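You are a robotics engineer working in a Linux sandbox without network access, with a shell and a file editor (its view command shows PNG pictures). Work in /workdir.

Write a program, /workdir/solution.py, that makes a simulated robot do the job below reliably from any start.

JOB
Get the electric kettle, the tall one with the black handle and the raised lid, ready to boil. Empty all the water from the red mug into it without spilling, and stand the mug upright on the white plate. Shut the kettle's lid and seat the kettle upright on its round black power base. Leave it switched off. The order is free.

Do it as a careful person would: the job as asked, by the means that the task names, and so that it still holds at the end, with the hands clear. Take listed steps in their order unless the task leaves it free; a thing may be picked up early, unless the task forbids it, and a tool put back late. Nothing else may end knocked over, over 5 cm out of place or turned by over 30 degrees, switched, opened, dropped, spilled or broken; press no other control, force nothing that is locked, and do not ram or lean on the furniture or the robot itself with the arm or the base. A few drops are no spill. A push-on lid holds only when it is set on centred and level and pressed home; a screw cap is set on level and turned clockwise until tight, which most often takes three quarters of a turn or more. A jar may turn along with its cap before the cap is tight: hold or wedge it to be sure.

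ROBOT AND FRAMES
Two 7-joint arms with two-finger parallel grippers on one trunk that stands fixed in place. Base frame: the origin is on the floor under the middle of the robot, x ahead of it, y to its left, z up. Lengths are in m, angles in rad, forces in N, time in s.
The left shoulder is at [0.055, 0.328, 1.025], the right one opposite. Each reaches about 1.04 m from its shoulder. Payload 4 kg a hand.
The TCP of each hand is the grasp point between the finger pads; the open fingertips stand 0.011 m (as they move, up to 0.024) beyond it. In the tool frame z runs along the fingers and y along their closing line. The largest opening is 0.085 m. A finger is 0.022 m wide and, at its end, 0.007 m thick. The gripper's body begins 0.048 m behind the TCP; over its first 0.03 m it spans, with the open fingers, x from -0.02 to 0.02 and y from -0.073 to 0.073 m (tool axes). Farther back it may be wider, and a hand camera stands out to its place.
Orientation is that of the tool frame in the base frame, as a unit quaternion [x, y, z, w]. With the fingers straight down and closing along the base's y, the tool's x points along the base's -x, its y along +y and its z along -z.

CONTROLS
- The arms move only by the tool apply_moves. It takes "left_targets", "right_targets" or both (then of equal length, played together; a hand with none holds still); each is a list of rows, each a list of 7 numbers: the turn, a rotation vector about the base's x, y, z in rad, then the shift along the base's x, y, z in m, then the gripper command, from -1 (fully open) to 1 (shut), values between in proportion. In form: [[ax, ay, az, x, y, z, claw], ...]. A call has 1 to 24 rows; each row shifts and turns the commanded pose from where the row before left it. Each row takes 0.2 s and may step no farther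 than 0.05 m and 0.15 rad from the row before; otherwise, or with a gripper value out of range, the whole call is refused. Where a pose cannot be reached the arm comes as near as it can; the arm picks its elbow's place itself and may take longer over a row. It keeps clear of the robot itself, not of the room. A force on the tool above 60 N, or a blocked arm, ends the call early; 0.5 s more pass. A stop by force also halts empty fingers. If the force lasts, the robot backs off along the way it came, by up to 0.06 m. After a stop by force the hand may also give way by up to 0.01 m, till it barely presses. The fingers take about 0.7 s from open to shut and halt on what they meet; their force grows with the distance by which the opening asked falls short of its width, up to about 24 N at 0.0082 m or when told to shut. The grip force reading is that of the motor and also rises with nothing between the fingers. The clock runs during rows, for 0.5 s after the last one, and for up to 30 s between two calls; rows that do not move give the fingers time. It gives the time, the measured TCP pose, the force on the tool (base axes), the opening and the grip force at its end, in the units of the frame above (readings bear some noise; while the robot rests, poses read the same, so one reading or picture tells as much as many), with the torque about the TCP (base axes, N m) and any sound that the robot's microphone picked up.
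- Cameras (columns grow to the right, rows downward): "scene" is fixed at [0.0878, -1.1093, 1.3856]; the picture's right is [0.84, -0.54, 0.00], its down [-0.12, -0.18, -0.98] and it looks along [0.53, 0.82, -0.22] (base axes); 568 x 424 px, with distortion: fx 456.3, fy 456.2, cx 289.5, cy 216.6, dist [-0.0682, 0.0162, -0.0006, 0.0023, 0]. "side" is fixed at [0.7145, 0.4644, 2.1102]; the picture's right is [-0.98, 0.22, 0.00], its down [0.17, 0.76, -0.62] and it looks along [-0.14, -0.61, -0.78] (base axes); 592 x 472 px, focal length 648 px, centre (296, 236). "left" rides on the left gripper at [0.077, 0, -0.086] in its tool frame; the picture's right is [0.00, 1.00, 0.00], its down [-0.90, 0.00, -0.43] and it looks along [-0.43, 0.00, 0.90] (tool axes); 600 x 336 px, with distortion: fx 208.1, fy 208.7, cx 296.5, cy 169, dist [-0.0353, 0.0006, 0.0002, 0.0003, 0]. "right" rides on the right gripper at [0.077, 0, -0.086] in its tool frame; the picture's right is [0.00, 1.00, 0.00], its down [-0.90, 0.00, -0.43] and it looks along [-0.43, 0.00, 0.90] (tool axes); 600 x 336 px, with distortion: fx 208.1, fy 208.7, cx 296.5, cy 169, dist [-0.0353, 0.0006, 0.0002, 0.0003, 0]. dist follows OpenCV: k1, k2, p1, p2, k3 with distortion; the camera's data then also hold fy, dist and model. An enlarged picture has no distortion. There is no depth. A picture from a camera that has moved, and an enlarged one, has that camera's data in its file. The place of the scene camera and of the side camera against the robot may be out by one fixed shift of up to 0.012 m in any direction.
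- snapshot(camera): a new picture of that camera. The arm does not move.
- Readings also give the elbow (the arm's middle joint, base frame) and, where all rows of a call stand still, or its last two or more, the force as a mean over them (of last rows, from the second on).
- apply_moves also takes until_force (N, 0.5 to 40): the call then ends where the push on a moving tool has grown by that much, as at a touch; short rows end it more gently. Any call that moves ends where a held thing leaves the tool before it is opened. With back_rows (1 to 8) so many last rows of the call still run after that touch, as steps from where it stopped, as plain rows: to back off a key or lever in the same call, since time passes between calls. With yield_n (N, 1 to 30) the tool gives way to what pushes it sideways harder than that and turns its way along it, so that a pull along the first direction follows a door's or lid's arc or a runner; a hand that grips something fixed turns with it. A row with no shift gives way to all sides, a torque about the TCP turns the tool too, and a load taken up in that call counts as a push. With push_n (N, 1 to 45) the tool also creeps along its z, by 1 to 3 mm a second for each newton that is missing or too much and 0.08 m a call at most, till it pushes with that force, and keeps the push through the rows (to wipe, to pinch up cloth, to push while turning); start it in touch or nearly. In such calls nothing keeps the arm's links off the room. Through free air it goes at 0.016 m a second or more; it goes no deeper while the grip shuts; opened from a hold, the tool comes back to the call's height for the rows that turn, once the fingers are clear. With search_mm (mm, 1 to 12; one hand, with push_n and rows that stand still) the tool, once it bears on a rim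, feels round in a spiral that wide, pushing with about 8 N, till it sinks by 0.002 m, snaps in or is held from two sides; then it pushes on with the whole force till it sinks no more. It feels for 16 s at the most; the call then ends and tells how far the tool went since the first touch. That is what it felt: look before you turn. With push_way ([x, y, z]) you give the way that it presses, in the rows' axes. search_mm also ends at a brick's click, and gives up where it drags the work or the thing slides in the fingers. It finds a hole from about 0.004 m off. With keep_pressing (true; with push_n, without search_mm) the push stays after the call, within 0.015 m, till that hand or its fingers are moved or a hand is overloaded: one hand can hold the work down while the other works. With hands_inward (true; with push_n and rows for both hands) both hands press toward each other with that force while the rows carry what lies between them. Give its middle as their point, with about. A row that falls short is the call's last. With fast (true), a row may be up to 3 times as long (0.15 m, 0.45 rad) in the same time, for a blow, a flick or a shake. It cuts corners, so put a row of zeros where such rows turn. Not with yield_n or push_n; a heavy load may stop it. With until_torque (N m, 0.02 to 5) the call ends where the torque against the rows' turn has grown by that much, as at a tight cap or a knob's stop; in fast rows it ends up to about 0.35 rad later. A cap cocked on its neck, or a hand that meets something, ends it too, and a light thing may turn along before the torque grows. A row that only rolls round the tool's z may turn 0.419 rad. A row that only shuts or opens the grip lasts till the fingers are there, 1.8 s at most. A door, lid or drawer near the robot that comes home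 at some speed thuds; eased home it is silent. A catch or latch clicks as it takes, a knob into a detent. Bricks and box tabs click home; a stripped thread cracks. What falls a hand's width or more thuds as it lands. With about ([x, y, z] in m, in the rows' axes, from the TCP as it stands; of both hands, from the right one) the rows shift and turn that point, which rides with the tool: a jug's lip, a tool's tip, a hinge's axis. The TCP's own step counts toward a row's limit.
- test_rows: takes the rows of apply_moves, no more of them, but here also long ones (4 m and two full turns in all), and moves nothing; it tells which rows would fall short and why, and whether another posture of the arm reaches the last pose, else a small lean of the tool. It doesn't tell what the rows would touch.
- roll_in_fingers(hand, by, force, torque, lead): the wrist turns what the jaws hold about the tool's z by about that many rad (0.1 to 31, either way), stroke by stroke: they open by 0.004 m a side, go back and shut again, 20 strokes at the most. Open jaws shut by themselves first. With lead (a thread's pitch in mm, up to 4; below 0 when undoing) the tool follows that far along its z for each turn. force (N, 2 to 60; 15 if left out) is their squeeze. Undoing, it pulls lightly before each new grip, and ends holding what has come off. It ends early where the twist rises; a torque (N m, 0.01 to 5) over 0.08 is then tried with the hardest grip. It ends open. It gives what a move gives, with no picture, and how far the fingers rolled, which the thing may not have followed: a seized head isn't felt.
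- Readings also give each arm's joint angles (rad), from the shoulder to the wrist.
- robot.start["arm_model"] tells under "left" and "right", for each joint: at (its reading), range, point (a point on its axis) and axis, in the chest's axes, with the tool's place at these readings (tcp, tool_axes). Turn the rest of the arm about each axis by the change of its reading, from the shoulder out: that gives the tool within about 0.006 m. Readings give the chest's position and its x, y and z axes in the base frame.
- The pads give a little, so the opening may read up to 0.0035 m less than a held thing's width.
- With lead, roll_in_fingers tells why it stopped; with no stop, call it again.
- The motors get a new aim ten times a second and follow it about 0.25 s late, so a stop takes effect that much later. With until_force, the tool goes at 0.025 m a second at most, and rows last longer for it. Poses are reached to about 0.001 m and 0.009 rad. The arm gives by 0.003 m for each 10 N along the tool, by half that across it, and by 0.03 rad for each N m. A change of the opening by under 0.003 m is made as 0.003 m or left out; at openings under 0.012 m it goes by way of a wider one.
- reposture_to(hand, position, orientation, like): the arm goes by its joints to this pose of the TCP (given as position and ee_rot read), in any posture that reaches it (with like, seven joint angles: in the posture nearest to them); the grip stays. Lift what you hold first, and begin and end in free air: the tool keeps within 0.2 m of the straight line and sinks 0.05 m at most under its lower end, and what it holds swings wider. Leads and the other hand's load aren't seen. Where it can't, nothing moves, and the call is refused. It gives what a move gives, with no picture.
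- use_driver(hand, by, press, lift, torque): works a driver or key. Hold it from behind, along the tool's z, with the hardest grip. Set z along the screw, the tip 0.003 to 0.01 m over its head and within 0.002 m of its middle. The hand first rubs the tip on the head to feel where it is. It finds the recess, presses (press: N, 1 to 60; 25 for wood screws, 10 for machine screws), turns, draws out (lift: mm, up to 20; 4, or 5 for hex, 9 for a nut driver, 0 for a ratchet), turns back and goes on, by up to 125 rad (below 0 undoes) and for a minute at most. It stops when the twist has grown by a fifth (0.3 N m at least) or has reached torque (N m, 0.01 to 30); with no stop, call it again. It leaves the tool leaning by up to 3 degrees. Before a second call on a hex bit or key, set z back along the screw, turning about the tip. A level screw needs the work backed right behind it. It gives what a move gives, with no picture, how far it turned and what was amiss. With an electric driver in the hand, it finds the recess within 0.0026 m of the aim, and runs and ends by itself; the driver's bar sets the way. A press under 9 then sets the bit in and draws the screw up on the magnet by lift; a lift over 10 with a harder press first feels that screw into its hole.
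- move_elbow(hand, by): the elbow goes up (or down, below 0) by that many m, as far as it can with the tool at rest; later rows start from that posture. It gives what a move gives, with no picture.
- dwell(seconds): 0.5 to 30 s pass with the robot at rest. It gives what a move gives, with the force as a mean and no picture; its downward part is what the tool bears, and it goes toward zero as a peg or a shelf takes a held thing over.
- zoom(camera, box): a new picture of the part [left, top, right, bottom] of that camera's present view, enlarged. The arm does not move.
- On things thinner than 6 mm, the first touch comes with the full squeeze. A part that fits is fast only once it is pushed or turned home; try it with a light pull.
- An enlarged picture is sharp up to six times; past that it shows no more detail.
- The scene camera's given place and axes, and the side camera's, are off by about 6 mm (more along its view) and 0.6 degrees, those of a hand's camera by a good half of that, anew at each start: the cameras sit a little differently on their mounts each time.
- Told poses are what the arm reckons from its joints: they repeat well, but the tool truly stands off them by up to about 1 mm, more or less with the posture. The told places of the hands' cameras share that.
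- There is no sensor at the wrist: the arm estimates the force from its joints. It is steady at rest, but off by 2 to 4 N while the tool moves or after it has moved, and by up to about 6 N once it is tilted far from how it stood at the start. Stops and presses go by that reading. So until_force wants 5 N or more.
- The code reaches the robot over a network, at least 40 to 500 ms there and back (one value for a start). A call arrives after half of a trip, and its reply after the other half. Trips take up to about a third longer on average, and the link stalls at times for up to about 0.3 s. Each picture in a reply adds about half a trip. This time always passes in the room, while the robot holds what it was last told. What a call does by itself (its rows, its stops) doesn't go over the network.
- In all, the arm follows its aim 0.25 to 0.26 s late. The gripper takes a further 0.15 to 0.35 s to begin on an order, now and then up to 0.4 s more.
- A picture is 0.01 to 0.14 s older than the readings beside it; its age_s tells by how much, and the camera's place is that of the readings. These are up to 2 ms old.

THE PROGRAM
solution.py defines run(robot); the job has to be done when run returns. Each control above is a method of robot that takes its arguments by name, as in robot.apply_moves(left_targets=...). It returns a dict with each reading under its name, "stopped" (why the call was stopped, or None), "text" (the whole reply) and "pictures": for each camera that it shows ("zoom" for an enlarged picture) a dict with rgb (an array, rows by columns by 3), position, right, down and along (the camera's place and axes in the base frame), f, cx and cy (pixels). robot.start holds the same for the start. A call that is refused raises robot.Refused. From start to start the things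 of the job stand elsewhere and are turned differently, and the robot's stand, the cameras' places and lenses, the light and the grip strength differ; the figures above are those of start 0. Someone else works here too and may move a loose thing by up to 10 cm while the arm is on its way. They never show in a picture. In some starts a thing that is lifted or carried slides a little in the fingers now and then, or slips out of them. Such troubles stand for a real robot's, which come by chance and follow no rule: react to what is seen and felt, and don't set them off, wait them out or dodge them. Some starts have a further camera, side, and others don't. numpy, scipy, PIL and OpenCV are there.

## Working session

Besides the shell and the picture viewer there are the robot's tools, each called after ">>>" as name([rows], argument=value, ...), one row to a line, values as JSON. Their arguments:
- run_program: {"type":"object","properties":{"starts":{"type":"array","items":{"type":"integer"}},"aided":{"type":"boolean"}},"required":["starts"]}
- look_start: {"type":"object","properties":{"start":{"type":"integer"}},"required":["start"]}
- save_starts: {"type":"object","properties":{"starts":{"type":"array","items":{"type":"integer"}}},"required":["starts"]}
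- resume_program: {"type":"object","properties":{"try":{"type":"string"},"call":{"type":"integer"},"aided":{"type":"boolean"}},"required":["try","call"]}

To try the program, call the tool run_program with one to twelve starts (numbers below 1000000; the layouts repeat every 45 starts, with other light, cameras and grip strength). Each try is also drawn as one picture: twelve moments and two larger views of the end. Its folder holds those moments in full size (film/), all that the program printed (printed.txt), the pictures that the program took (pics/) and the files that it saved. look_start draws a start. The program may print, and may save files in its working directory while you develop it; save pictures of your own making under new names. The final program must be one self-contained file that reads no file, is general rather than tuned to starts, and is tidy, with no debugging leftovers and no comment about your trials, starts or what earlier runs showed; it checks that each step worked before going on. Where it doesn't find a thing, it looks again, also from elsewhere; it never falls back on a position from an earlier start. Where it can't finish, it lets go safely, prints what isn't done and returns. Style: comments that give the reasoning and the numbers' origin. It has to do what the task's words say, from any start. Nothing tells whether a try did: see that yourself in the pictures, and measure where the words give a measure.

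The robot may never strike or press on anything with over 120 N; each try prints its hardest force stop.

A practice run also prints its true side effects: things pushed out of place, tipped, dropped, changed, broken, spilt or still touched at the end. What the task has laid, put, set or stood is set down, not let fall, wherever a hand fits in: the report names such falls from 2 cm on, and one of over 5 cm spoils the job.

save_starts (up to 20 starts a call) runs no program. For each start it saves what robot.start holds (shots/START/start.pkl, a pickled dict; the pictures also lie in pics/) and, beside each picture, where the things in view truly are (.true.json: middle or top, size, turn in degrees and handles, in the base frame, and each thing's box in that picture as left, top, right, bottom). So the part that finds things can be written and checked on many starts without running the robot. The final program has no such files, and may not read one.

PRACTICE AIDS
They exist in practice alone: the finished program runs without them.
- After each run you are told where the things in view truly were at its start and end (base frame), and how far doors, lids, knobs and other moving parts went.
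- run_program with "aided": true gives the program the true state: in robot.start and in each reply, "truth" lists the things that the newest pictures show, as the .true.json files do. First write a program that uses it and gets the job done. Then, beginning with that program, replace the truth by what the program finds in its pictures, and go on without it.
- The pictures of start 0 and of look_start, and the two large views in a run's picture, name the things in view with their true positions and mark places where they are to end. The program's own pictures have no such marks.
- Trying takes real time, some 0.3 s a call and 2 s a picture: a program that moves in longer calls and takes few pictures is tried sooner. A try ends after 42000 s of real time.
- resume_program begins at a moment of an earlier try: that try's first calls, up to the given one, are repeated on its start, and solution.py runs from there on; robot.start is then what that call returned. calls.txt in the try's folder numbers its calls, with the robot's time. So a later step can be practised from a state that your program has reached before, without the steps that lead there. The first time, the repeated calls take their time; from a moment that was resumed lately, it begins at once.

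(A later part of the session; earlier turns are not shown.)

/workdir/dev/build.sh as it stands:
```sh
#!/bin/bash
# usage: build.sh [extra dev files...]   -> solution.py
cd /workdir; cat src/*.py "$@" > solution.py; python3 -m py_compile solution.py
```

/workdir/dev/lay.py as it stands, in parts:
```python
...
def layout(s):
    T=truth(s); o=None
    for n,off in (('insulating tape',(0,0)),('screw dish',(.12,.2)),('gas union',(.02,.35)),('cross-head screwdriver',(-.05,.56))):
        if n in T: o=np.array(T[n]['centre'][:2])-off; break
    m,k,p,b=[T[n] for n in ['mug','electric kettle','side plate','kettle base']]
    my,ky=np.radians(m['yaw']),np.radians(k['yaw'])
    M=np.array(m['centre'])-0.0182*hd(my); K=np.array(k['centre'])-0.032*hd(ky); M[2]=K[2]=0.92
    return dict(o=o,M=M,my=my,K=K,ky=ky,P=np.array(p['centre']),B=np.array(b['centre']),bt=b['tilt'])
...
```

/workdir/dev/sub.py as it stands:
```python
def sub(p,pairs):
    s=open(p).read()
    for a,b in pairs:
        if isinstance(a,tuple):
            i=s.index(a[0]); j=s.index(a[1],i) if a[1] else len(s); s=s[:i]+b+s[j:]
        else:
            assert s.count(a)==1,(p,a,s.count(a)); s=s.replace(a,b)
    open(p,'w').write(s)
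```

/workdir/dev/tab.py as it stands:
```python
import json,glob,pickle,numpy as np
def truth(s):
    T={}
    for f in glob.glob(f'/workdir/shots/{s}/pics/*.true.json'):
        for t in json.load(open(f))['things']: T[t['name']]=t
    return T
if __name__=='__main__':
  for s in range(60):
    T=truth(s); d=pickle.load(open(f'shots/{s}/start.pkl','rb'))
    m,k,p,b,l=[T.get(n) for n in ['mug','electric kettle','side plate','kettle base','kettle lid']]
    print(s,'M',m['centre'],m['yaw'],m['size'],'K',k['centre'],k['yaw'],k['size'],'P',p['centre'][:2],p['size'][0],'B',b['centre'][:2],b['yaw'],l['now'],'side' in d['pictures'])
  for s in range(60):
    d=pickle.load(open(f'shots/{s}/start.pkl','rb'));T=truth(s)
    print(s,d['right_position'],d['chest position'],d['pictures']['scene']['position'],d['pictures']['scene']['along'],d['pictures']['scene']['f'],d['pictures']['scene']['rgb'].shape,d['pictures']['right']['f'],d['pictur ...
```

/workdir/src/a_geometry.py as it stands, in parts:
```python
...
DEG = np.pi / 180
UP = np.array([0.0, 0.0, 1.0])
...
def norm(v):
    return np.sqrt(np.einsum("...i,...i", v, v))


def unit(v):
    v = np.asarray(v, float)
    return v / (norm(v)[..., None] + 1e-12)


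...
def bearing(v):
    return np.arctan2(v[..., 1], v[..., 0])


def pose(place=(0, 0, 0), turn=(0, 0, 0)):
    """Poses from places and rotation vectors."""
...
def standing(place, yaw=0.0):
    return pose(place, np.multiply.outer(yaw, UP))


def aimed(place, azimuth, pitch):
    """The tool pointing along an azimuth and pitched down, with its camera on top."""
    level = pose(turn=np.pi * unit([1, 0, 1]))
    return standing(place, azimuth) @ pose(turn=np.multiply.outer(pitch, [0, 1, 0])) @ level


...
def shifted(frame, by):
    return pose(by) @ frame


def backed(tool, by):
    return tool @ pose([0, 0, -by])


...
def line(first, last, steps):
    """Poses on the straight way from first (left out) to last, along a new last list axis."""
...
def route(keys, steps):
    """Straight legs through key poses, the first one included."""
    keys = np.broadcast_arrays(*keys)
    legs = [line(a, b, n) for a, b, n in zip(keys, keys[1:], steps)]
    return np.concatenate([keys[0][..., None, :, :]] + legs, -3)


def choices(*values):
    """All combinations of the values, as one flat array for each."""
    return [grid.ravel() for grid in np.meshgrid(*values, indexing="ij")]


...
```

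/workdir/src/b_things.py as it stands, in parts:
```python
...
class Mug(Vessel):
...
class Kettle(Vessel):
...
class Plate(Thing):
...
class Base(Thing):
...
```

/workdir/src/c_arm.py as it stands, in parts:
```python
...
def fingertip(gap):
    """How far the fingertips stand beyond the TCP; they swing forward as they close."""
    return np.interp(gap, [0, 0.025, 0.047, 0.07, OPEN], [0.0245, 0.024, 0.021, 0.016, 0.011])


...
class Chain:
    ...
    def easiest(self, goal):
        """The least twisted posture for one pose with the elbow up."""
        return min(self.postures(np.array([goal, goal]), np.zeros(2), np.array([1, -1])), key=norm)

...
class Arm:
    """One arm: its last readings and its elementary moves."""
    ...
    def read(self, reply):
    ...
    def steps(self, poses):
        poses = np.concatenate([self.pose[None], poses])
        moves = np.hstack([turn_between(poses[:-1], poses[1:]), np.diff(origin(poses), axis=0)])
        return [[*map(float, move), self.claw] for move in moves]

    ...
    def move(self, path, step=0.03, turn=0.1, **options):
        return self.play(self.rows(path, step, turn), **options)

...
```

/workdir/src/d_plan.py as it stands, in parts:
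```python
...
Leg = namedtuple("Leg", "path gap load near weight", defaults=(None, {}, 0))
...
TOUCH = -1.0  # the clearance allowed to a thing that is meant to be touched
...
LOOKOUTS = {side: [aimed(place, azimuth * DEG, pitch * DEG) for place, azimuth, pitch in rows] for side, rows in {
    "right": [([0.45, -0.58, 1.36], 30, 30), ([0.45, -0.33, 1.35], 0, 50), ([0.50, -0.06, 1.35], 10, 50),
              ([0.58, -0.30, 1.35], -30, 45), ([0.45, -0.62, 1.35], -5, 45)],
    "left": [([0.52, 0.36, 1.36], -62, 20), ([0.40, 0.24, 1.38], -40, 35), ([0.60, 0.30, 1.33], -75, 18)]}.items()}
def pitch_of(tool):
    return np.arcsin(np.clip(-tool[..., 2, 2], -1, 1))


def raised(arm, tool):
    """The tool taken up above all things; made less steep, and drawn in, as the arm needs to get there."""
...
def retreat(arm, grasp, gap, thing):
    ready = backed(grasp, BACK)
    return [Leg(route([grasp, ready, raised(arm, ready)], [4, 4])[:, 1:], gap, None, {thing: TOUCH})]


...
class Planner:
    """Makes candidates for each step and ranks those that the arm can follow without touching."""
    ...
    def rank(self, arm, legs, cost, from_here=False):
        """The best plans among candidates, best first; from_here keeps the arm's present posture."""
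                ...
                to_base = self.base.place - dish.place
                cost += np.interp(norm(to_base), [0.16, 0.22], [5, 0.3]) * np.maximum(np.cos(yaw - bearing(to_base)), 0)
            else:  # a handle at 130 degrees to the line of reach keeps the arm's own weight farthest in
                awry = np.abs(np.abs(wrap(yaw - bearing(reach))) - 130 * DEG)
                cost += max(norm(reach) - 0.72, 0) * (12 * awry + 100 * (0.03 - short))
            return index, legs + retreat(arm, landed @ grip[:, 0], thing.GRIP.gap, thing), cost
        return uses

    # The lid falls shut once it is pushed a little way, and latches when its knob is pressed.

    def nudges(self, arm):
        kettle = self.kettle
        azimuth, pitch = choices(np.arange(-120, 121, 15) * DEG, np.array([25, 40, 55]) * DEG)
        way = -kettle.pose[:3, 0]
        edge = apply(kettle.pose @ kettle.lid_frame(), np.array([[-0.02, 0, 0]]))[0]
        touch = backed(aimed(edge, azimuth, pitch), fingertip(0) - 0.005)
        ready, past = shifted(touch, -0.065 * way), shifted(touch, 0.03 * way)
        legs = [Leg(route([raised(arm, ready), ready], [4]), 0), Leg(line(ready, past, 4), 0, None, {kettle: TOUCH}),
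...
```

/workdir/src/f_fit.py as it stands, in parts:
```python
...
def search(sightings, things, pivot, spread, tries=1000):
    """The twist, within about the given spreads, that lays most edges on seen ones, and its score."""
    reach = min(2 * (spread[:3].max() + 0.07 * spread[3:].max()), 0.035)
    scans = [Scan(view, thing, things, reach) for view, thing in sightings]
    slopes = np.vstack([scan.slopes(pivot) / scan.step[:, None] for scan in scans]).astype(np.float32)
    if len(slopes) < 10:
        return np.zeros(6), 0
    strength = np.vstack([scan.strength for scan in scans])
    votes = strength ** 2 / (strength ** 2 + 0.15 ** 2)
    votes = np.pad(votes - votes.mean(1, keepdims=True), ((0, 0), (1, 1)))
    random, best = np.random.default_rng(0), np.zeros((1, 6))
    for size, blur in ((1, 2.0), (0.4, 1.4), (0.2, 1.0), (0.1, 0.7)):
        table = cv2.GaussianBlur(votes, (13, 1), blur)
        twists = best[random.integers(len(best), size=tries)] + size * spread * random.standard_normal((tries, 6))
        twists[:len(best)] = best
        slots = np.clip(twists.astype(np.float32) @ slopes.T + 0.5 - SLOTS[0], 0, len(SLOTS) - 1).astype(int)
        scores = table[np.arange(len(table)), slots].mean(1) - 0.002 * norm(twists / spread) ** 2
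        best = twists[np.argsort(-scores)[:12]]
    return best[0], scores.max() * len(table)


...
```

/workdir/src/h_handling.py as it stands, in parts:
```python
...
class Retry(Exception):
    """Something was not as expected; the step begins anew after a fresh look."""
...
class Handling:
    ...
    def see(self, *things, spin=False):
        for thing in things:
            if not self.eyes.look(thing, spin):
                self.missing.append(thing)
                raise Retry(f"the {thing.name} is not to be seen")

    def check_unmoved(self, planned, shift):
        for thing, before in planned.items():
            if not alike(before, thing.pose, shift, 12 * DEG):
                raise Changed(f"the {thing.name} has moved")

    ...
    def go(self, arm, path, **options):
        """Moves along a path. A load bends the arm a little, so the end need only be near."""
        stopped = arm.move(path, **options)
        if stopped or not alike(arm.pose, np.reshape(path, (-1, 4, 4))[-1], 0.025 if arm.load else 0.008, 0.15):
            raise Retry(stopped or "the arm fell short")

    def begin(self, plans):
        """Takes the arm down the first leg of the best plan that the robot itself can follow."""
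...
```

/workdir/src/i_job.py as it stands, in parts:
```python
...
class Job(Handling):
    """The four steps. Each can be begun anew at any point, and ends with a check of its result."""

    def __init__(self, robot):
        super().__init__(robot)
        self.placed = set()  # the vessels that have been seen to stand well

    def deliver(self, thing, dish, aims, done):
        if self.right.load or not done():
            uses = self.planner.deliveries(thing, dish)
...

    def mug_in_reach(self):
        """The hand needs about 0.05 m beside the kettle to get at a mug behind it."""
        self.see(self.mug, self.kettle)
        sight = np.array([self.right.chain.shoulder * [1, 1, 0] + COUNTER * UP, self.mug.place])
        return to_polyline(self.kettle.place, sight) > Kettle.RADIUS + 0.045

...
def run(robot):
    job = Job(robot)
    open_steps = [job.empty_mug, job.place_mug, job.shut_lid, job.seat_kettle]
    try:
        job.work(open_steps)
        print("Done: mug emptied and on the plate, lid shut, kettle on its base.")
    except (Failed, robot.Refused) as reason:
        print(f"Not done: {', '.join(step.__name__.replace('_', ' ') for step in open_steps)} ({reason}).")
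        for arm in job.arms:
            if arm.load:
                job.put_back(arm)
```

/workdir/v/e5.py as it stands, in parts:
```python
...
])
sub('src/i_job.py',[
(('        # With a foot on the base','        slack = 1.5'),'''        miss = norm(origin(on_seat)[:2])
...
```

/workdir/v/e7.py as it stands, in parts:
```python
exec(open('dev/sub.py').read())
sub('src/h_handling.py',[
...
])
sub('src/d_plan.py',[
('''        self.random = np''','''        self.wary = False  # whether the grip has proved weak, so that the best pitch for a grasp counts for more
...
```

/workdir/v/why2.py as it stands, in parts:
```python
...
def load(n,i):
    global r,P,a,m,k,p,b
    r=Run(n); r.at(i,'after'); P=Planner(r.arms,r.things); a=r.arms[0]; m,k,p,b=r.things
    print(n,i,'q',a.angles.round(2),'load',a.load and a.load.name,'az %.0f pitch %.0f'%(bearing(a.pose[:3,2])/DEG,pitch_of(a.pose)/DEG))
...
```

View /workdir/runs/025_start36/film.png

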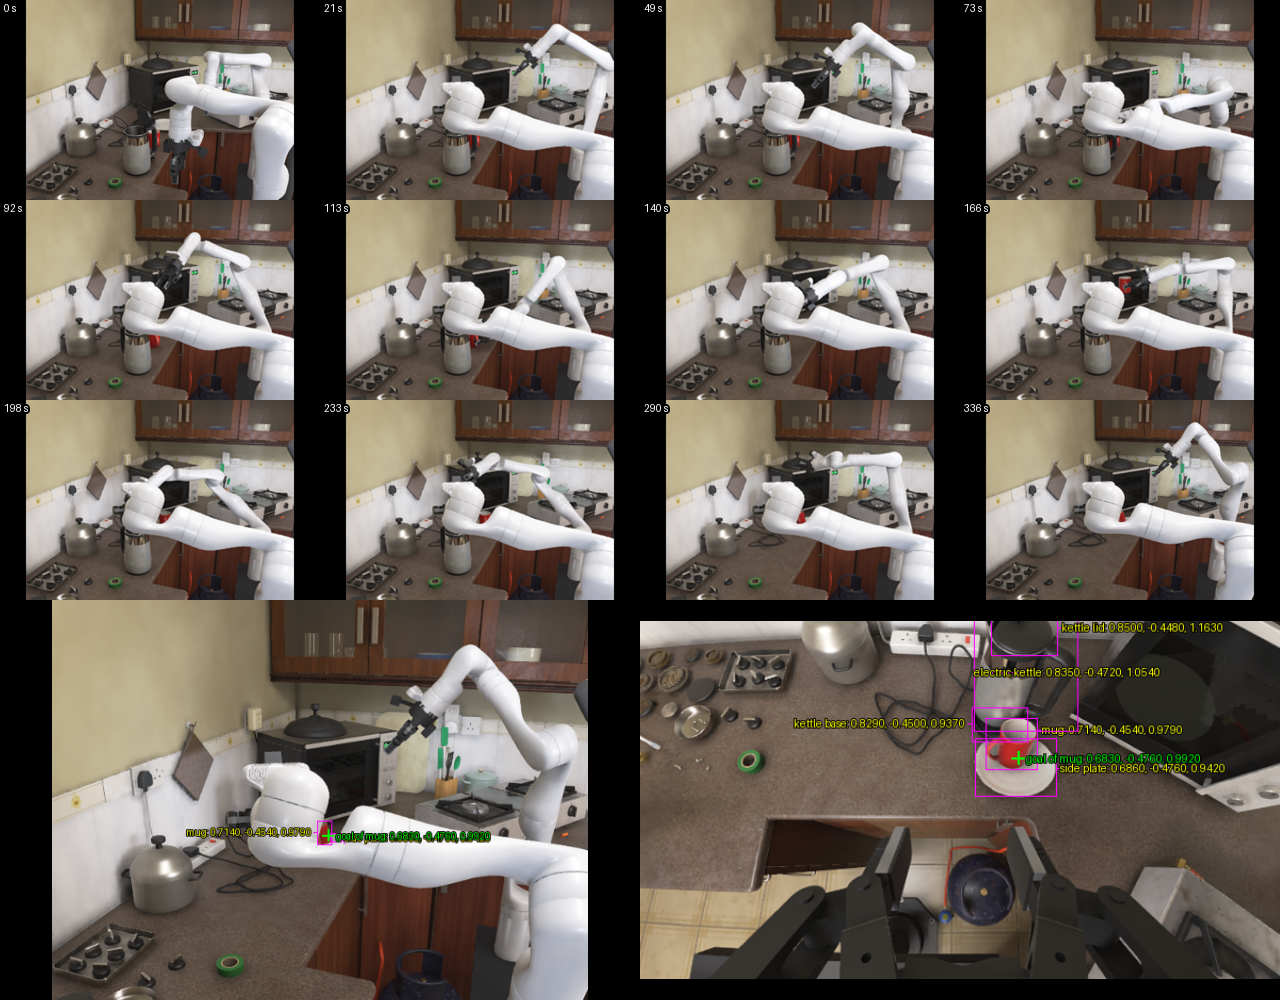

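```bash
cd /workdir && cat dev/lay.py | head -50; cat dev/mk.sh; wc -l dev/mock.py dev/wrap.py; cat dev/wrap.py
```

```text
import sys; sys.path.insert(0,'/workdir/dev')
from tab import truth
import numpy as np
def hd(a): return np.array([np.cos(a),np.sin(a),0])
def layout(s):
    T=truth(s); o=None
    for n,off in (('insulating tape',(0,0)),('screw dish',(.12,.2)),('gas union',(.02,.35)),('cross-head screwdriver',(-.05,.56))):
        if n in T: o=np.array(T[n]['centre'][:2])-off; break
    m,k,p,b=[T[n] for n in ['mug','electric kettle','side plate','kettle base']]
    my,ky=np.radians(m['yaw']),np.radians(k['yaw'])
    M=np.array(m['centre'])-0.0182*hd(my); K=np.array(k['centre'])-0.032*hd(ky); M[2]=K[2]=0.92
    return dict(o=o,M=M,my=my,K=K,ky=ky,P=np.array(p['centre']),B=np.array(b['centre']),bt=b['tilt'])
if __name__=='__main__':
  import cv2
  im=np.full((1000,1400,3),255,np.uint8)
  def uv(p): return (int(500-p[1]*900),int(550-p[0]*900))
  for s in range(45):
    L=layout(s); o=L['o']
    f=lambda v:'(%5.2f %5.2f)'%tuple(v[:2])
    print(s,'o',f(o),'M',f(L['M']),int(np.degrees(L['my'])),'K',f(L['K']),int(np.degrees(L['ky'])),'P',f(L['P']),'B',f(L['B']),L['bt'])
    for n,c,r in (('M',(0,0,255),.039),('K',(0,160,0),.066),('P',(255,0,0),.1),('B',(0,0,0),.078)):
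        cv2.circle(im,uv(L[n][:2]-o),int(r*900),c,1); cv2.putText(im,str(s),uv(L[n][:2]-o),0,0.4,c,1)
  cv2.line(im,uv((.44,.5)),uv((.44,-1)),(0,0,0),2); cv2.line(im,uv((-.15,.5)),uv((-.15,-1)),(0,0,0),2)
  cv2.circle(im,uv((.13,-.85)),6,(255,0,255),-1); cv2.circle(im,uv((.35,-.17)),90,(255,0,255),2)
  cv2.imwrite('/workdir/v/a.png',im[100:800,500:])
#!/bin/bash
cd /workdir; dev/build.sh
(timeout 560 python3 dev/mock.py "$1[::2]" $2 > v/o1.txt 2>&1 & timeout 560 python3 dev/mock.py "$1[1::2]" $2 > v/o2.txt 2>&1; wait); cat v/o1.txt v/o2.txt | cut -c1-${3:-420}
  144 dev/mock.py
   97 dev/wrap.py
  241 total


# ======== dev only
import pickle, sys, traceback, time as _time
NAMES = {'mug': 'mug', 'kettle': 'electric kettle', 'plate': 'side plate', 'power base': 'kettle base'}
MID = {'mug': [.0182, 0, .0475], 'kettle': [.032, 0, .111], 'plate': [0, 0, .01], 'power base': [0, 0, .0115]}
np.set_printoptions(precision=3, suppress=True, linewidth=200)
class Spy:
    def __init__(s, robot):
        s.r = robot; s.start = robot.start; s.Refused = robot.Refused; s.T = {}; s.n = 0; s.t = 0; s.pics = 0; s.fresh = set(); s.lines = []
        s.take(robot.start, 'start')
    def take(s, r, name):
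        s.t = r.get('time', s.t)
        for t in r.get('truth', []): s.T[t['name']] = t; s.fresh.add(t['name'])
        if name not in ('zoom', 'snapshot', 'start'):
            for l in r['text'].split('\n'):
                if l and not l.startswith(('time', 'left_', 'right_', 'chest', 'truth', 'right joints', 'left joints')) and 'would reach' not in l and 'every row' not in l and 'as much as was asked' not in l:
                    say('    >', name[:4], l[:170])
        return r
    def __getattr__(s, name):
        def call(**k):
            s.n += 1; s.pics += name in ('zoom', 'snapshot')
            try: return s.take(getattr(s.r, name)(**k), name)
            except s.Refused as e: say('    REFUSED', name, str(e)[:150]); raise
        return call
SPY = JOB = None; LOG = []; VIEWS = {}
def say(*a): print('%5.0f [%d/%d]' % (SPY.t, SPY.n, SPY.pics) if SPY else '', *a, flush=True)
def err(t):
    T = SPY.T.get(NAMES[t.name])
    if T is None or t.pose is None: return ''
    d = (apply(t.pose, np.array([MID[t.name]]))[0] - T['centre']) * 1000
    return 'e(%.0f %.0f %.0f)' % tuple(d) + (' y%.0f/%.0f' % (yaw_of(t.pose) / DEG, T['yaw']) if t.HANDLE is not None else '') + ' t%.0f/%d' % (tilt_of(t.pose) / DEG, T['tilt']) + ('' if NAMES[t.name] in SPY.fresh else ' old')
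def state():
    return dict(things={t.name: t.pose for t in JOB.things}, lid=JOB.kettle.lid, errors={c.name: c.error for c in JOB.eyes.cameras},
                arms={a.side: (a.pose, a.angles, a.gap, a.load and a.load.name, a.hold) for a in JOB.arms})
_vinit = View.__init__
def vinit(s, camera, picture, blockers):
    _vinit(s, camera, picture, blockers); s.number = SPY.pics
    if len(blockers): VIEWS[SPY.pics] = (camera.name, blockers.astype(np.float32))
View.__init__ = vinit
_agree = agreement; LAST = [0, 0]
def agreement(scans):
    LAST[:] = _agree(scans); return tuple(LAST)
def logged(name):
    f = getattr(Eyes, name)
    def g(s, *a, **k):
        e = dict(what=name, thing=a[0].name if a and isinstance(a[0], Thing) else None, first=SPY.pics + 1, before=state(), call=SPY.n); SPY.fresh = set(); c = _time.process_time()
        out = f(s, *a, **k)
        e.update(last=SPY.pics, after=state(), out=out, T={k: v for k, v in SPY.T.items() if 'kettle' in k or k in NAMES.values()}); LOG.append(e)
        if e['thing']:
            held = [x for x in JOB.arms if x.load is a[0]]
            extra = ' HELD gap%.4f F%s' % (held[0].gap, held[0].force.round(0)) if held else ''
            if held and a[0] is JOB.kettle: extra += ' tq%.2f z%.3f' % (held[0].chain.strain(held[0].angles[None], 17, a[0].place)[0], a[0].bottom(a[0].pose) - COUNTER)
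            say('  ', name, a[0].name, 'ok' if out else 'NOT SEEN', 'a%.2f/%d' % tuple(LAST), err(a[0]), extra, '%.1fs' % (_time.process_time() - c), '#%d' % (len(LOG) - 1))
        elif name == 'lid_raised': say('   lid', out, SPY.T.get('kettle lid', {}).get('now'), '#%d' % (len(LOG) - 1))
        elif name == 'calibrate': say('   trusted', [c.name for c in s.trusted()])
        return out
    setattr(Eyes, name, g)
for n in ('look', 'identify', 'lid_raised', 'glance', 'calibrate'): logged(n)
def told(name):
    f = getattr(Job, name)
    def g(s, *a, **k):
        say(name, *[x.name if isinstance(x, Thing) else x.side if isinstance(x, Arm) else '' for x in a], *(['F', a[0].force.round(0), 'gap', a[0].gap] if a and isinstance(a[0], Arm) else []))
        if name == 'begin' and a[0]:
            p = a[0][0]; z = p.paths[1][-1][:3, 2]; say('   plan %s cost %.1f az %.0f pitch %.0f' % (p.arm.side, p.cost, bearing(z) / DEG, np.arcsin(-z[2]) / DEG))
        out = f(s, *a, **k)
        if name == 'find': say('   spot', s.plate.spot)
        if name == 'stands_on': o = inverse(a[1].seat()) @ a[0].pose; say('   on seat', origin(o), 'tilt %.1f' % (tilt_of(o) / DEG), out)
        if name == 'convey':
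            say('   end pose: tilt %.0f yaw %.0f' % (tilt_of(out[-1]) / DEG, yaw_of(out[0]) / DEG), origin(out[-1]) - a[2].place, 'q', a[0].angles.round(1))
        return out
    setattr(Job, name, g)
for n in ('find', 'empty_mug', 'place_mug', 'shut_lid', 'seat_kettle', 'swivel', 'begin', 'lift', 'convey', 'set_down', 'release', 'put_back', 'stands_on'):
    _name = n; told(n); getattr(Job, n).__name__ = n
_go = Planner.go_on
def go_on(s, arm, uses):
    p = _go(s, arm, uses); say('   go_on', '%.1f' % p[0].cost if p else 'none'); return p
Planner.go_on = go_on
_ex = Planner.exits
def exits(s, arm):
    p = _ex(s, arm); say('   exit', '%.1f %s' % (p[0].cost, origin(p[0].paths[0][-1]) - origin(arm.pose)) if p else 'NONE'); return p
Planner.exits = exits
_rinit = Retry.__init__
Retry.__init__ = lambda s, m: (say('RETRY', m, JOB.right.force.round(0), JOB.right.gap), _rinit(s, m))[1]
_jinit = Job.__init__
def jinit(s, robot):
    global JOB; JOB = s; _jinit(s, robot)
Job.__init__ = jinit
_run = run
def run(robot):
    global SPY
    real = sys.stdout; sys.stdout = open('out.txt', 'w')
    try:
        SPY = Spy(robot); _run(SPY)
    except Exception: traceback.print_exc(file=sys.stdout)
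    finally:
        say('end'); pickle.dump((LOG, VIEWS), open('log.pkl', 'wb')); sys.stdout.close(); sys.stdout = real
```

```bash
cd /workdir && cat dev/mock.py; ls runs/025_start36/pics | head -40
```

```text
import sys,pickle,time,glob,os,traceback
os.environ.setdefault('OMP_NUM_THREADS','1'); os.environ.setdefault('OPENBLAS_NUM_THREADS','1')
sys.path.insert(0,'/workdir/dev')
exec(compile(''.join(open(f).read() for f in sorted(glob.glob('/workdir/src/*.py'))),'/workdir/solution.py','exec'))
from lay import layout
np.set_printoptions(precision=3,suppress=True,linewidth=170)
class Refused(Exception): pass
class Mock:
    Refused=Refused
    def __init__(s,n,seed=0,jit=0,move=False):
        s.start=pickle.load(open(f'/workdir/shots/{n}/start.pkl','rb')); s.rng=np.random.default_rng(seed*100+n); L=layout(n)
        s.T=m,k,p,b=Mug(),Kettle(),Plate(),Base(); s.m,s.k,s.p,s.b=s.T
        m.pose=standing(L['M'],L['my']+(s.rng.uniform(-3.2,3.2) if jit else 0)); k.pose=standing(L['K'],L['ky']+(s.rng.uniform(-3.2,3.2) if jit else 0)); p.pose=standing([*L['P'][:2],.92]); b.pose=standing([*L['B'][:2],.92])
        if jit:
            while s.clash(m) or s.clash(k): m.pose=standing(L['M'],s.rng.uniform(-3.2,3.2)); k.pose=standing(L['K'],s.rng.uniform(-3.2,3.2))
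        s.A={x:Arm(s,x) for x in('right','left')}; s.t=0; s.log=[]; s.held={}; s.press=0; s.latched=False; s.poured=0; s.hits={}; s.move=move; s.calls=0; s.rep=0; s.tq=0; s.ez=2; s.L=L
    def clash(s,t,room=.004):
        h=placed_spheres(t.hull(),t.pose) if t.HANDLE is not None else spheres(t.place+circle(t.RADIUS-.005,.01,24),.005)
        return any((o.distance(h[:,:3])-h[:,3]).min()<room for o in s.T if o is not t)
    def reply(s,text='',stopped=None):
        r=dict(text=text,stopped=stopped,time=s.t); s.calls+=1
        for x,a in s.A.items():
            r.update({x+'_position':origin(a.pose),x+'_ee_rot':Rotation.from_matrix(a.pose[:3,:3]).as_quat(),x+'_joint angles':a.angles,x+'_ft_force':[0,0,s.press-(s.held[x][0].WEIGHT if x in s.held and s.held[x][0].bottom(s.held[x][0].pose)>s.floor(s.held[x][0])+.001 else 0)],x+'_finger_gap':a.gap})
        return r
    def floor(s,t):
        for d in (s.p,s.b):
            if norm((t.place-d.place)[:2])<d.RADIUS-.02: return origin(d.seat())[2]
        return COUNTER
    def check(s,x):
        a=s.A[x]; s.ez=min(s.ez,a.chain.links(a.angles)[4,2]); h=a.hull(); ld=s.held.get(x)
        for t in s.T:
            if ld and ld[0] is t: continue
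            d=(t.distance(h[:,:3])-h[:,3]).min()
            if d<-.002 and not (t is s.k and a.gap<.002): s.hit('hand-'+t.name,d)
            if ld:
                g=placed_spheres(ld[0].hull(),ld[0].pose); d=(t.distance(g[:,:3])-g[:,3]).min()
                if d<-.001 and not (t in(s.p,s.b) and s.floor(ld[0])>COUNTER): s.hit(ld[0].name+'-'+t.name,d)
    def hit(s,w,d): w=w+'@'+s.stage; s.hits[w]=min(s.hits.get(w,0),round(d*1000))
    def disturb(s):
        t=s.T[s.rng.integers(4)]
        if any(h[0] is t for h in s.held.values()) or (t is s.p and s.floor(s.m)>COUNTER) or (t is s.b and s.floor(s.k)>COUNTER): return
        old=t.pose; o=s.L['o']
        for _ in range(50):
            t.pose=shifted(old,s.rng.uniform(.04,.1)*heading(s.rng.uniform(0,6.3)))
            if not s.clash(t,.01) and o[0]-.15+t.RADIUS*.8<t.place[0]<o[0]+.44-t.RADIUS and s.floor(t)==(COUNTER if t.HANDLE is not None else s.floor(t)) and all((t.distance(a.hull()[:,:3])-a.hull()[:,3]).min()>.05 for a in s.A.values()):
                s.move=False; s.log.append('MOVED '+t.name); return
        t.pose=old
    def apply_moves(s,until_force=None,**k):
        (key,rows),=k.items(); x=key.split('_')[0]; a=s.A[x]; cmd=a.pose; text=''; s.t+=.7; assert 1<=len(rows)<=24
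        if s.move and s.t>25 and s.rng.random()<.06: s.disturb()
        for r in rows:
            r=np.array(r); assert norm(r[:3])<=.15 and norm(r[3:6])<=.05,r
            s.t+=max(.2,norm(r[3:6])/.025 if until_force else 0); new=shifted(turned(cmd,origin(cmd),r[:3]),r[3:6]); gap=(1-r[6])/2*OPEN
            tip=apply(new,np.array([[0,0,fingertip(0)]]))[0]
            if a.gap<.002 and s.k.lid>.5 and s.k.distance(tip[None])[0]<.004 and tip[2]>1.15: s.k.lid=3*DEG
            knob=apply(s.k.pose@s.k.lid_frame(),Kettle.KNOB[None])[0]
            if a.gap<.002 and s.k.lid<.5 and norm((tip-knob)[:2])<.015 and tip[2]<knob[2]+.004 and r[5]<0:
                if until_force: return s.reply('','force')
                s.press+=4
                if s.press>20 and not s.latched: s.latched=True; text+='\nheard: click'; s.k.lid=0
                continue
            if r[5]>0: s.press=0
            cmd=new; q,e=a.chain.solve(a.angles[None],cmd,8); a.angles=q[0]; a.pose=cmd if e[0]<.004 else a.chain.forward(q)[0][0]
            if x not in s.held and gap<a.gap-.003 and gap<.001:
                for t in (s.m,s.k):
                    if to_polyline(apply(inverse(t.pose),origin(a.pose)[None]),t.HANDLE)[0]<.014: s.held[x]=[t,inverse(a.pose)@t.pose,s.rng.uniform(2,20 if t is s.m else 7)*DEG,0]; a.gap=t.GRIP.width if t is s.m or abs((a.pose[:3,1])[2])>.25 else .026
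                if x not in s.held and norm((origin(a.pose)-s.m.place)[:2])<.01 and a.pose[2,3]<1.02: s.held[x]=[s.m,inverse(a.pose)@s.m.pose,0,0]; a.gap=.078
            if x in s.held and gap>a.gap:
                t=s.held.pop(x)[0]; fall=t.bottom(t.pose)-s.floor(t)
                if fall>.004 or tilt_of(t.pose)>.1: s.log.append('FALL %s %.3f %.0f'%(t.name,fall,tilt_of(t.pose)/DEG))
                t.pose=standing([*t.place[:2],s.floor(t)],yaw_of(t.pose))
            if x not in s.held: a.gap=gap
            else:
                H=s.held[x]; t=H[0]
                def at(sag):
                    f=a.pose@H[1]; return turned(f,origin(a.pose),-sag*f[:3,1])
                while H[3]<H[2] and t.bottom(at(H[3]+.005))>s.floor(t): H[3]+=.005
                while H[3]>0 and t.bottom(at(H[3]))<s.floor(t) and tilt_of(at(H[3]-.005))<tilt_of(at(H[3])): H[3]-=.005
                t.pose=at(H[3])
                if t is s.k and t.bottom(t.pose)>s.floor(t)+.005: s.tq=max(s.tq,a.chain.strain(a.angles[None],17,apply(t.pose,np.array([[.01,0,.08]])))[0])
                if t is s.m:
                    lip=apply(t.pose,circle(.039,.095,36)); lip=lip[lip[:,2].argmin()]; over=norm((lip-s.k.place)[:2])
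                    if tilt_of(t.pose)>max(s.poured,25*DEG):
                        s.poured=tilt_of(t.pose)
                        if over>.035: s.log.append('SPILL %.3f %.0f'%(over,s.poured/DEG))
                if t.bottom(t.pose)<s.floor(t)-.002:
                    if until_force: return s.reply('','force')
                    s.hit('floor',t.bottom(t.pose)-s.floor(t))
            s.check(x)
        return s.reply(text)
    def dwell(s,seconds): s.t+=seconds; return s.reply()
    def test_rows(s,**k):
        (key,rows),=k.items(); a=s.A[key.split('_')[0]]; cmd=a.pose; P=[]; assert len(rows)<=24
        for r in rows: cmd=shifted(turned(cmd,origin(cmd),r[:3]),r[3:6]); P.append(cmd)
        q=a.angles[None]
        for g in P:
            q,e=a.chain.solve(q,g,12)
            if e[0]>.004: return s.reply('would fall short')
        return s.reply()
    def reposture_to(s,hand,position,orientation,like):
        a=s.A[hand]; g=pose(position,Rotation.from_quat(orientation).as_rotvec()); q,e=a.chain.solve(np.array(like)[None],g,30); s.t+=8; s.rep+=1
        if e[0]>.004: raise Refused()
        a.angles,a.pose=q[0],g; return s.reply()
class Eyes:
    def __init__(s,robot,arms,things): s.r,s.arms,s.things=robot,arms,things; s.hands={a:a for a in arms}
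    def hunt(s,t): pass
    def glance(s,c): s.r.t+=3
    def calibrate(s): s.r.t+=8
    def identify(s,t): return s.look(t)
    def look(s,t,spin=False):
        T=s.r.T[s.things.index(t)]; t.pose=shifted(T.pose,s.r.rng.normal(size=3)*[.0007,.0007,0]); s.r.t+=1.5
        for a in s.arms:
            if a.load is t: a.hold=inverse(a.pose)@t.pose
        return True
    def lid_raised(s): s.things[1].lid=Kettle.RAISED if s.r.k.lid>.5 else 0; return s.things[1].lid>0
def wrapped(cls,name,r):
    f=getattr(cls,name)
    def g(s,*a,**k):
        old=R.stage; R.stage=name
        if name=='swivel': y=yaw_of(a[0].pose)
        try:
            out=f(s,*a,**k)
            if name=='swivel': R.log.append('%s:%s %d>%d'%(a[1][0].arm.side[0],a[0].name[:3],y/DEG,yaw_of(a[0].pose)/DEG))
            if name=='arranged': R.log.append('c%.1f'%out[0].cost if out else 'c-')
            return out
        finally: R.stage=old
    setattr(cls,name,g)
for n in ('swivel','arranged','take','lift','convey','set_down','release','back_out','rise','travel','empty_mug','shut_lid','put_back'): wrapped(Job,n,None)
_go=Planner.go_on
def go_on(s,arm,uses):
    p=_go(s,arm,uses); R.log.append('g%.1f'%p[0].cost if p else 'g-'); return p
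Planner.go_on=go_on
_init=Retry.__init__
Retry.__init__=lambda s,m:(R.log.append('RETRY(%s)'%m),_init(s,m))[1]
if __name__=='__main__':
  seed=int(sys.argv[2]) if len(sys.argv)>2 else 0
  for n in eval(sys.argv[1]):
    R=Mock(n,seed,jit=seed>0,move=seed>1); R.stage=''; t0=time.time(); my,ky=yaw_of(R.m.pose)/DEG,yaw_of(R.k.pose)/DEG
    import io,contextlib; o=io.StringIO()
    try:
        with contextlib.redirect_stdout(o): run(R)
    except Exception: print(traceback.format_exc()[-700:])
    ok=R.latched and R.poured>100*DEG and norm((R.m.place-R.p.place)[:2])<.03 and norm((R.k.place-R.b.place)[:2])<.008
    print('%2d %s m%d k%d t%.0f+%.0f rep%d d%.2f tq%.2f ez%.2f'%(n,'ok ' if ok else 'BAD',my,ky,R.t,time.time()-t0,R.rep,norm((R.b.place-R.A['right'].chain.shoulder)[:2]),R.tq,R.ez),' '.join(R.log),R.hits or '','' if ok else o.getvalue().strip(),flush=True)
000_left.json
000_left.png
000_right.json
000_right.png
000_scene.json
000_scene.png
000_side.json
000_side.png
009_left.json
009_left.png
010_right.json
010_right.png
011_zoom.json
011_zoom.png
012_zoom.json
012_zoom.png
013_zoom.json
013_zoom.png
014_zoom.json
014_zoom.png
015_zoom.json
015_zoom.png
016_zoom.json
016_zoom.png
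017_zoom.json
017_zoom.png
018_zoom.json
018_zoom.png
021_right.json
021_right.png
023_zoom.json
023_zoom.png
024_zoom.json
024_zoom.png
025_zoom.json
025_zoom.png
026_zoom.json
026_zoom.png
029_left.json
029_left.png
```

```bash
cd /workdir && python3 - <<'E'
import sys,glob,os; sys.path.insert(0,'dev')
from lay import *
rows=[]
for d in glob.glob('shots/*'):
    s=int(os.path.basename(d))
    try: L=layout(s)
    except Exception as e: print(s,e); continue
    rows.append((np.linalg.norm((L['P']-L['B'])[:2]),s,s%45,L['bt'],L['P'].round(3),L['B'].round(3),L['o']))
for r in sorted(rows,key=lambda r:r[0])[:14]: print('%.3f'%r[0],*r[1:])
E
python3 - <<'E'
from PIL import Image
ims=[Image.open(f'/workdir/runs/025_start36/pics/{n}.png').convert('RGB') for n in ['021_right','025_zoom','026_zoom','018_zoom','017_zoom','014_zoom']]
W=Image.new('RGB',(1200,336*3))
for i,m in enumerate(ims): W.paste(m.resize((600,336)),((i%2)*600,(i//2)*336))
W.save('/workdir/v/a.png')
E
```

```text
0.145 36 36 10 [ 0.682 -0.476  0.93 ] [ 0.825 -0.451  0.943] [0.7  0.22]
0.148 126 36 10 [ 0.681 -0.475  0.93 ] [ 0.826 -0.443  0.943] [0.7  0.22]
0.153 81 36 10 [ 0.682 -0.476  0.93 ] [ 0.834 -0.46   0.943] [0.7  0.22]
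0.186 2 2 0 [ 0.563 -0.471  0.93 ] [ 0.68  -0.615  0.931] [0.6  0.17]
0.190 47 2 0 [ 0.563 -0.471  0.93 ] [ 0.679 -0.621  0.931] [0.6  0.17]
0.191 46 1 8 [ 0.511 -0.388  0.93 ] [ 0.702 -0.398  0.94 ] [0.55 0.17]
0.203 1 1 6 [ 0.511 -0.388  0.93 ] [ 0.713 -0.412  0.939] [0.55 0.17]
0.208 91 1 6 [ 0.511 -0.388  0.93 ] [ 0.717 -0.415  0.939] [0.55 0.17]
0.210 27 27 0 [ 0.515 -0.518  0.93 ] [ 0.72  -0.473  0.931] [0.55 0.17]
0.234 42 42 0 [ 0.52 -0.52  0.93] [ 0.745 -0.583  0.931] [0.55 0.07]
0.234 40 40 0 [ 0.649 -0.387  0.93 ] [ 0.882 -0.363  0.931] [0.7  0.22]
0.237 55 10 0 [ 0.552 -0.497  0.93 ] [ 0.788 -0.521  0.931] [0.6  0.17]
0.237 10 10 0 [ 0.552 -0.497  0.93 ] [ 0.788 -0.521  0.931] [0.6  0.17]
0.238 32 32 0 [ 0.567 -0.429  0.93 ] [ 0.794 -0.502  0.931] [0.6  0.12]
```

View /workdir/v/a.png

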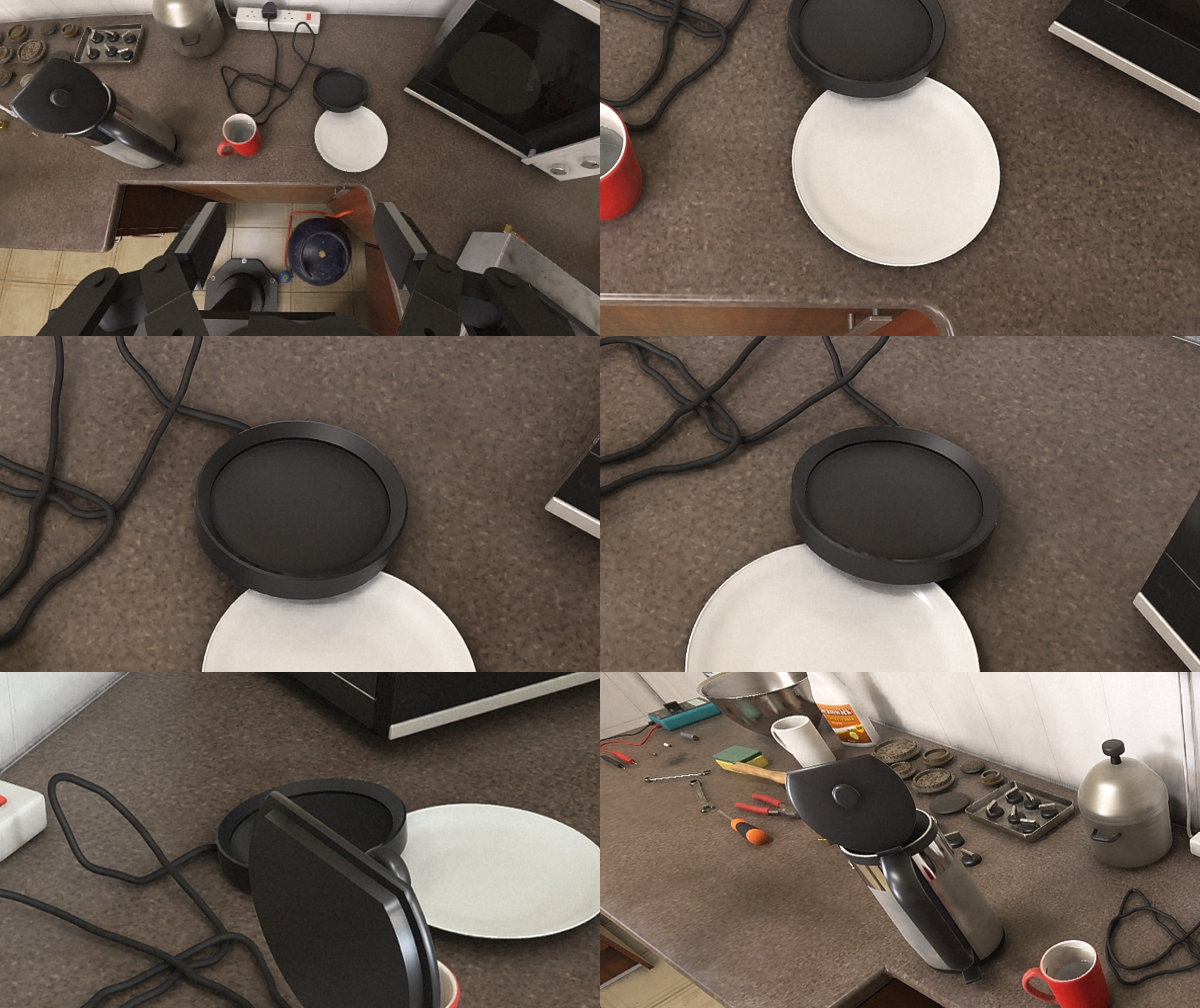

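```bash
cd /workdir && python3 - <<'E'
exec(open('dev/sub.py').read())
sub('src/d_plan.py',[('''    # The lid falls shut once it is pushed a little way, and latches when its knob is pressed.
''','''    def shoves(self, arm):
        """Shut fingers push the base off the plate. They pass just over the rim, so the push ends as the base drops."""
        plate, base = self.plate, self.base
        way = unit((base.place - plate.place) * [1, 1, 0])
        skew, pitch = choices(np.arange(-45, 46, 15) * DEG, np.array([45, 55, 65]) * DEG)
        rim = plate.place + (Plate.RADIUS - 0.003) * way + (Plate.HEIGHT + 0.01) * UP
        past = backed(aimed(rim, bearing(way) + skew, pitch), fingertip(0))
        ready, near = shifted(past, -0.065 * way), {plate: 0.002, base: TOUCH}
        legs = [Leg(route([raised(arm, ready), ready], [4]), 0, None, {plate: 0.002}),
                Leg(line(ready, past, 4), 0, None, near), *retreat(arm, past, 0, base)]
        return self.rank(arm, legs, np.abs(skew) + np.abs(pitch - 55 * DEG))

    # The lid falls shut once it is pushed a little way, and latches when its knob is pressed.
''')])
sub('src/i_job.py',[('''    """The four steps. Each can be begun anew at any point, and ends with a check of its result."""''',
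'''    """The job's steps. Each can be begun anew at any point, and ends with a check of its result."""'''),
('''    def mug_in_reach(self):''','''    def base_overlap(self):
        return Plate.RADIUS + Base.RADIUS - norm((self.base.place - self.plate.place)[:2])

    def clear_plate(self):
        """A base that lies on the plate's rim would lever the plate up under the kettle's weight.

        It is pushed off, as far as that leaves it within the 0.05 m by which a thing may be moved.
        """
        if self.base_home is None:
            self.base_home = self.base.place
        if 0.005 < self.base_overlap() < 0.04 - norm((self.base.place - self.base_home)[:2]):
            planned = {thing: thing.pose for thing in (self.plate, self.base)}
            plan = self.begin(self.planner.shoves(self.right))
            self.see(*planned)
            self.check_unmoved(planned, 0.006)
            plan.arm.move(plan.paths[1], step=0.004, until_force=12)
            self.go(plan.arm, plan.paths[2])
            self.see(*planned)
            if self.base_overlap() > 0.005:
                raise Retry("the power base still lies on the plate")

    def mug_in_reach(self):'''),
('''        self.placed = set()  # the vessels that have been seen to stand well
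''','''        self.placed = set()  # the vessels that have been seen to stand well
        self.base_home = None  # where the power base was first seen
'''),
('open_steps = [job.empty_mug,','open_steps = [job.clear_plate, job.empty_mug,')])
sub('src/f_fit.py',[('''    slopes = np.vstack([scan.slopes(pivot) / scan.step[:, None] for scan in scans]).astype(np.float32)
    if len(slopes) < 10:
        return np.zeros(6), 0
''','''    if sum(len(scan.points) for scan in scans) < 10:
        return np.zeros(6), 0
    slopes = np.vstack([scan.slopes(pivot) / scan.step[:, None] for scan in scans]).astype(np.float32)
''')])
E
sed -i "s/for n in ('find', 'empty_mug'/for n in ('find', 'clear_plate', 'empty_mug'/" dev/wrap.py
python3 - <<'E'
import sys,pickle,glob; sys.path.insert(0,'/workdir/dev')
exec(''.join(open(f).read() for f in sorted(glob.glob('/workdir/src/*.py'))))
from lay import layout
np.set_printoptions(precision=3,suppress=True)
for n in (36,81,126):
    class R: start=pickle.load(open(f'/workdir/shots/{n}/start.pkl','rb'))
    L=layout(n); arms=Arm(R,'right'),Arm(R,'left'); T=m,k,p,b=Mug(),Kettle(),Plate(),Base()
    m.pose=standing(L['M'],L['my']); k.pose=standing(L['K'],L['ky']); p.pose=standing([*L['P'][:2],.92]); way=unit((L['B']-L['P'])*[1,1,0]); b.pose=pose([*L['B'][:2],.9325],np.cross(UP,way)*10*DEG)
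    a=arms[0]; a.pose=LOOKOUTS['right'][2]; a.angles=a.chain.easiest(a.pose)
    P=Planner(arms,T).shoves(a)
    for q in P[:3]: z=q.paths[1][-1][:3,2]; print(n,len(P),'%.2f'%q.cost,bearing(z)/DEG,pitch_of(q.paths[1][-1])/DEG,q.angles)
E
```

```text
36 107 0.45 9.91652612075031 54.99999999999998 [ 0.007  0.16   0.507  0.952 -0.431  1.534  0.549]
36 107 0.55 9.916526120694254 64.99999999999999 [ 0.031  0.154  0.482  0.952 -0.346  1.507  0.54 ]
36 107 0.71 -5.083473879249687 54.99999999999998 [ 0.07   0.158  0.46   0.952 -0.227  1.453  0.231]
81 112 0.45 6.009005957337569 54.99999999999998 [ 0.019  0.16   0.496  0.952 -0.384  1.508  0.473]
81 112 0.55 6.00900595728151 64.99999999999999 [ 0.039  0.156  0.476  0.952 -0.313  1.489  0.464]
81 112 0.71 -8.990994042662429 54.99999999999998 [ 0.089  0.158  0.453  0.952 -0.174  1.443  0.15 ]
126 104 0.50 12.445103196574946 54.99999999999997 [-0.021  0.184  0.498  0.923 -0.47   1.558  0.593]
126 104 0.55 12.445103196518888 64.99999999999996 [ 0.006  0.177  0.471  0.922 -0.375  1.527  0.585]
126 104 0.71 -2.554896803425054 54.99999999999997 [ 0.041  0.184  0.453  0.92  -0.272  1.469  0.283]
```

```bash
cd /workdir && python3 - <<'E'
exec(open('dev/sub.py').read())
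sub('src/i_job.py',[(('    def base_overlap(self):','    def mug_in_reach(self):'),'''    def base_on_plate(self):
        return norm((self.base.place - self.plate.place)[:2]) < Plate.RADIUS + Base.RADIUS - 0.005

    def clear_plate(self):
        """A base that lies on the plate's rim would lever the plate up under the kettle's weight.

        It is pushed off, if that leaves it well within the 0.05 m by which a thing may be moved.
        """
        plate, base = self.plate, self.base
        if self.base_home is None:
            self.base_home = base.place
        beside = plate.place + (Plate.RADIUS + Base.RADIUS) * unit((base.place - plate.place) * [1, 1, 0])
        if self.base_on_plate() and norm(beside - self.base_home) < 0.042:
            planned = {plate: plate.pose, base: base.pose}
            plan = self.begin(self.planner.shoves(self.right))
            self.see(plate, base)
            self.check_unmoved(planned, 0.006)
            plan.arm.move(plan.paths[1], step=0.004, until_force=12)
            self.go(plan.arm, plan.paths[2])
            base.pose = standing(beside)
            self.see(plate, base)
            if self.base_on_plate():
                raise Retry("the power base still lies on the plate")

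''')])
E
sed -n 1,50p src/i_job.py; cat dev/sub.py; python3 -m pyflakes --version 2>&1 | head -1; dev/build.sh; awk 'length>120{print FILENAME": "FNR": "length}' solution.py
```

```text
# ---------------------------------------------------------------- the job

class Job(Handling):
    """The job's steps. Each can be begun anew at any point, and ends with a check of its result."""

    def __init__(self, robot):
        super().__init__(robot)
        self.placed = set()  # the vessels that have been seen to stand well
        self.base_home = None  # where the power base was first seen

    def deliver(self, thing, dish, aims, done):
        if self.right.load or not done():
            uses = self.planner.deliveries(thing, dish)
            self.pick_up(thing, uses, {thing: aims})
            self.convey(self.right, uses, dish)
            self.set_down(self.right, dish.seat())
            if not done():
                raise Retry(f"the {thing.name} does not stand well on the {dish.name}")

    def base_on_plate(self):
        return norm((self.base.place - self.plate.place)[:2]) < Plate.RADIUS + Base.RADIUS - 0.005

    def clear_plate(self):
        """A base that lies on the plate's rim would lever the plate up under the kettle's weight.

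        It is pushed off, if that leaves it well within the 0.05 m by which a thing may be moved.
        """
        plate, base = self.plate, self.base
        if self.base_home is None:
            self.base_home = base.place
        beside = plate.place + (Plate.RADIUS + Base.RADIUS) * unit((base.place - plate.place) * [1, 1, 0])
        if self.base_on_plate() and norm(beside - self.base_home) < 0.042:
            planned = {plate: plate.pose, base: base.pose}
            plan = self.begin(self.planner.shoves(self.right))
            self.see(plate, base)
            self.check_unmoved(planned, 0.006)
            plan.arm.move(plan.paths[1], step=0.004, until_force=12)
            self.go(plan.arm, plan.paths[2])
            base.pose = standing(beside)
            self.see(plate, base)
            if self.base_on_plate():
                raise Retry("the power base still lies on the plate")

    def mug_in_reach(self):
        """The hand needs about 0.05 m beside the kettle to get at a mug behind it."""
        self.see(self.mug, self.kettle)
        sight = np.array([self.right.chain.shoulder * [1, 1, 0] + COUNTER * UP, self.mug.place])
        return to_polyline(self.kettle.place, sight) > Kettle.RADIUS + 0.045
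def sub(p,pairs):
    s=open(p).read()
    for a,b in pairs:
        if isinstance(a,tuple):
            i=s.index(a[0]); j=s.index(a[1],i) if a[1] else len(s); s=s[:i]+b+s[j:]
        else:
            assert s.count(a)==1,(p,a,s.count(a)); s=s.replace(a,b)
    open(p,'w').write(s)
python3.13: No module named pyflakes
solution.py: 425: 121
solution.py: 517: 124
solution.py: 559: 121
solution.py: 596: 121
solution.py: 824: 122
solution.py: 864: 121
solution.py: 873: 129
solution.py: 917: 122
solution.py: 927: 123
solution.py: 1230: 124
solution.py: 1308: 122
solution.py: 1404: 123
solution.py: 1405: 127
solution.py: 1627: 123
```

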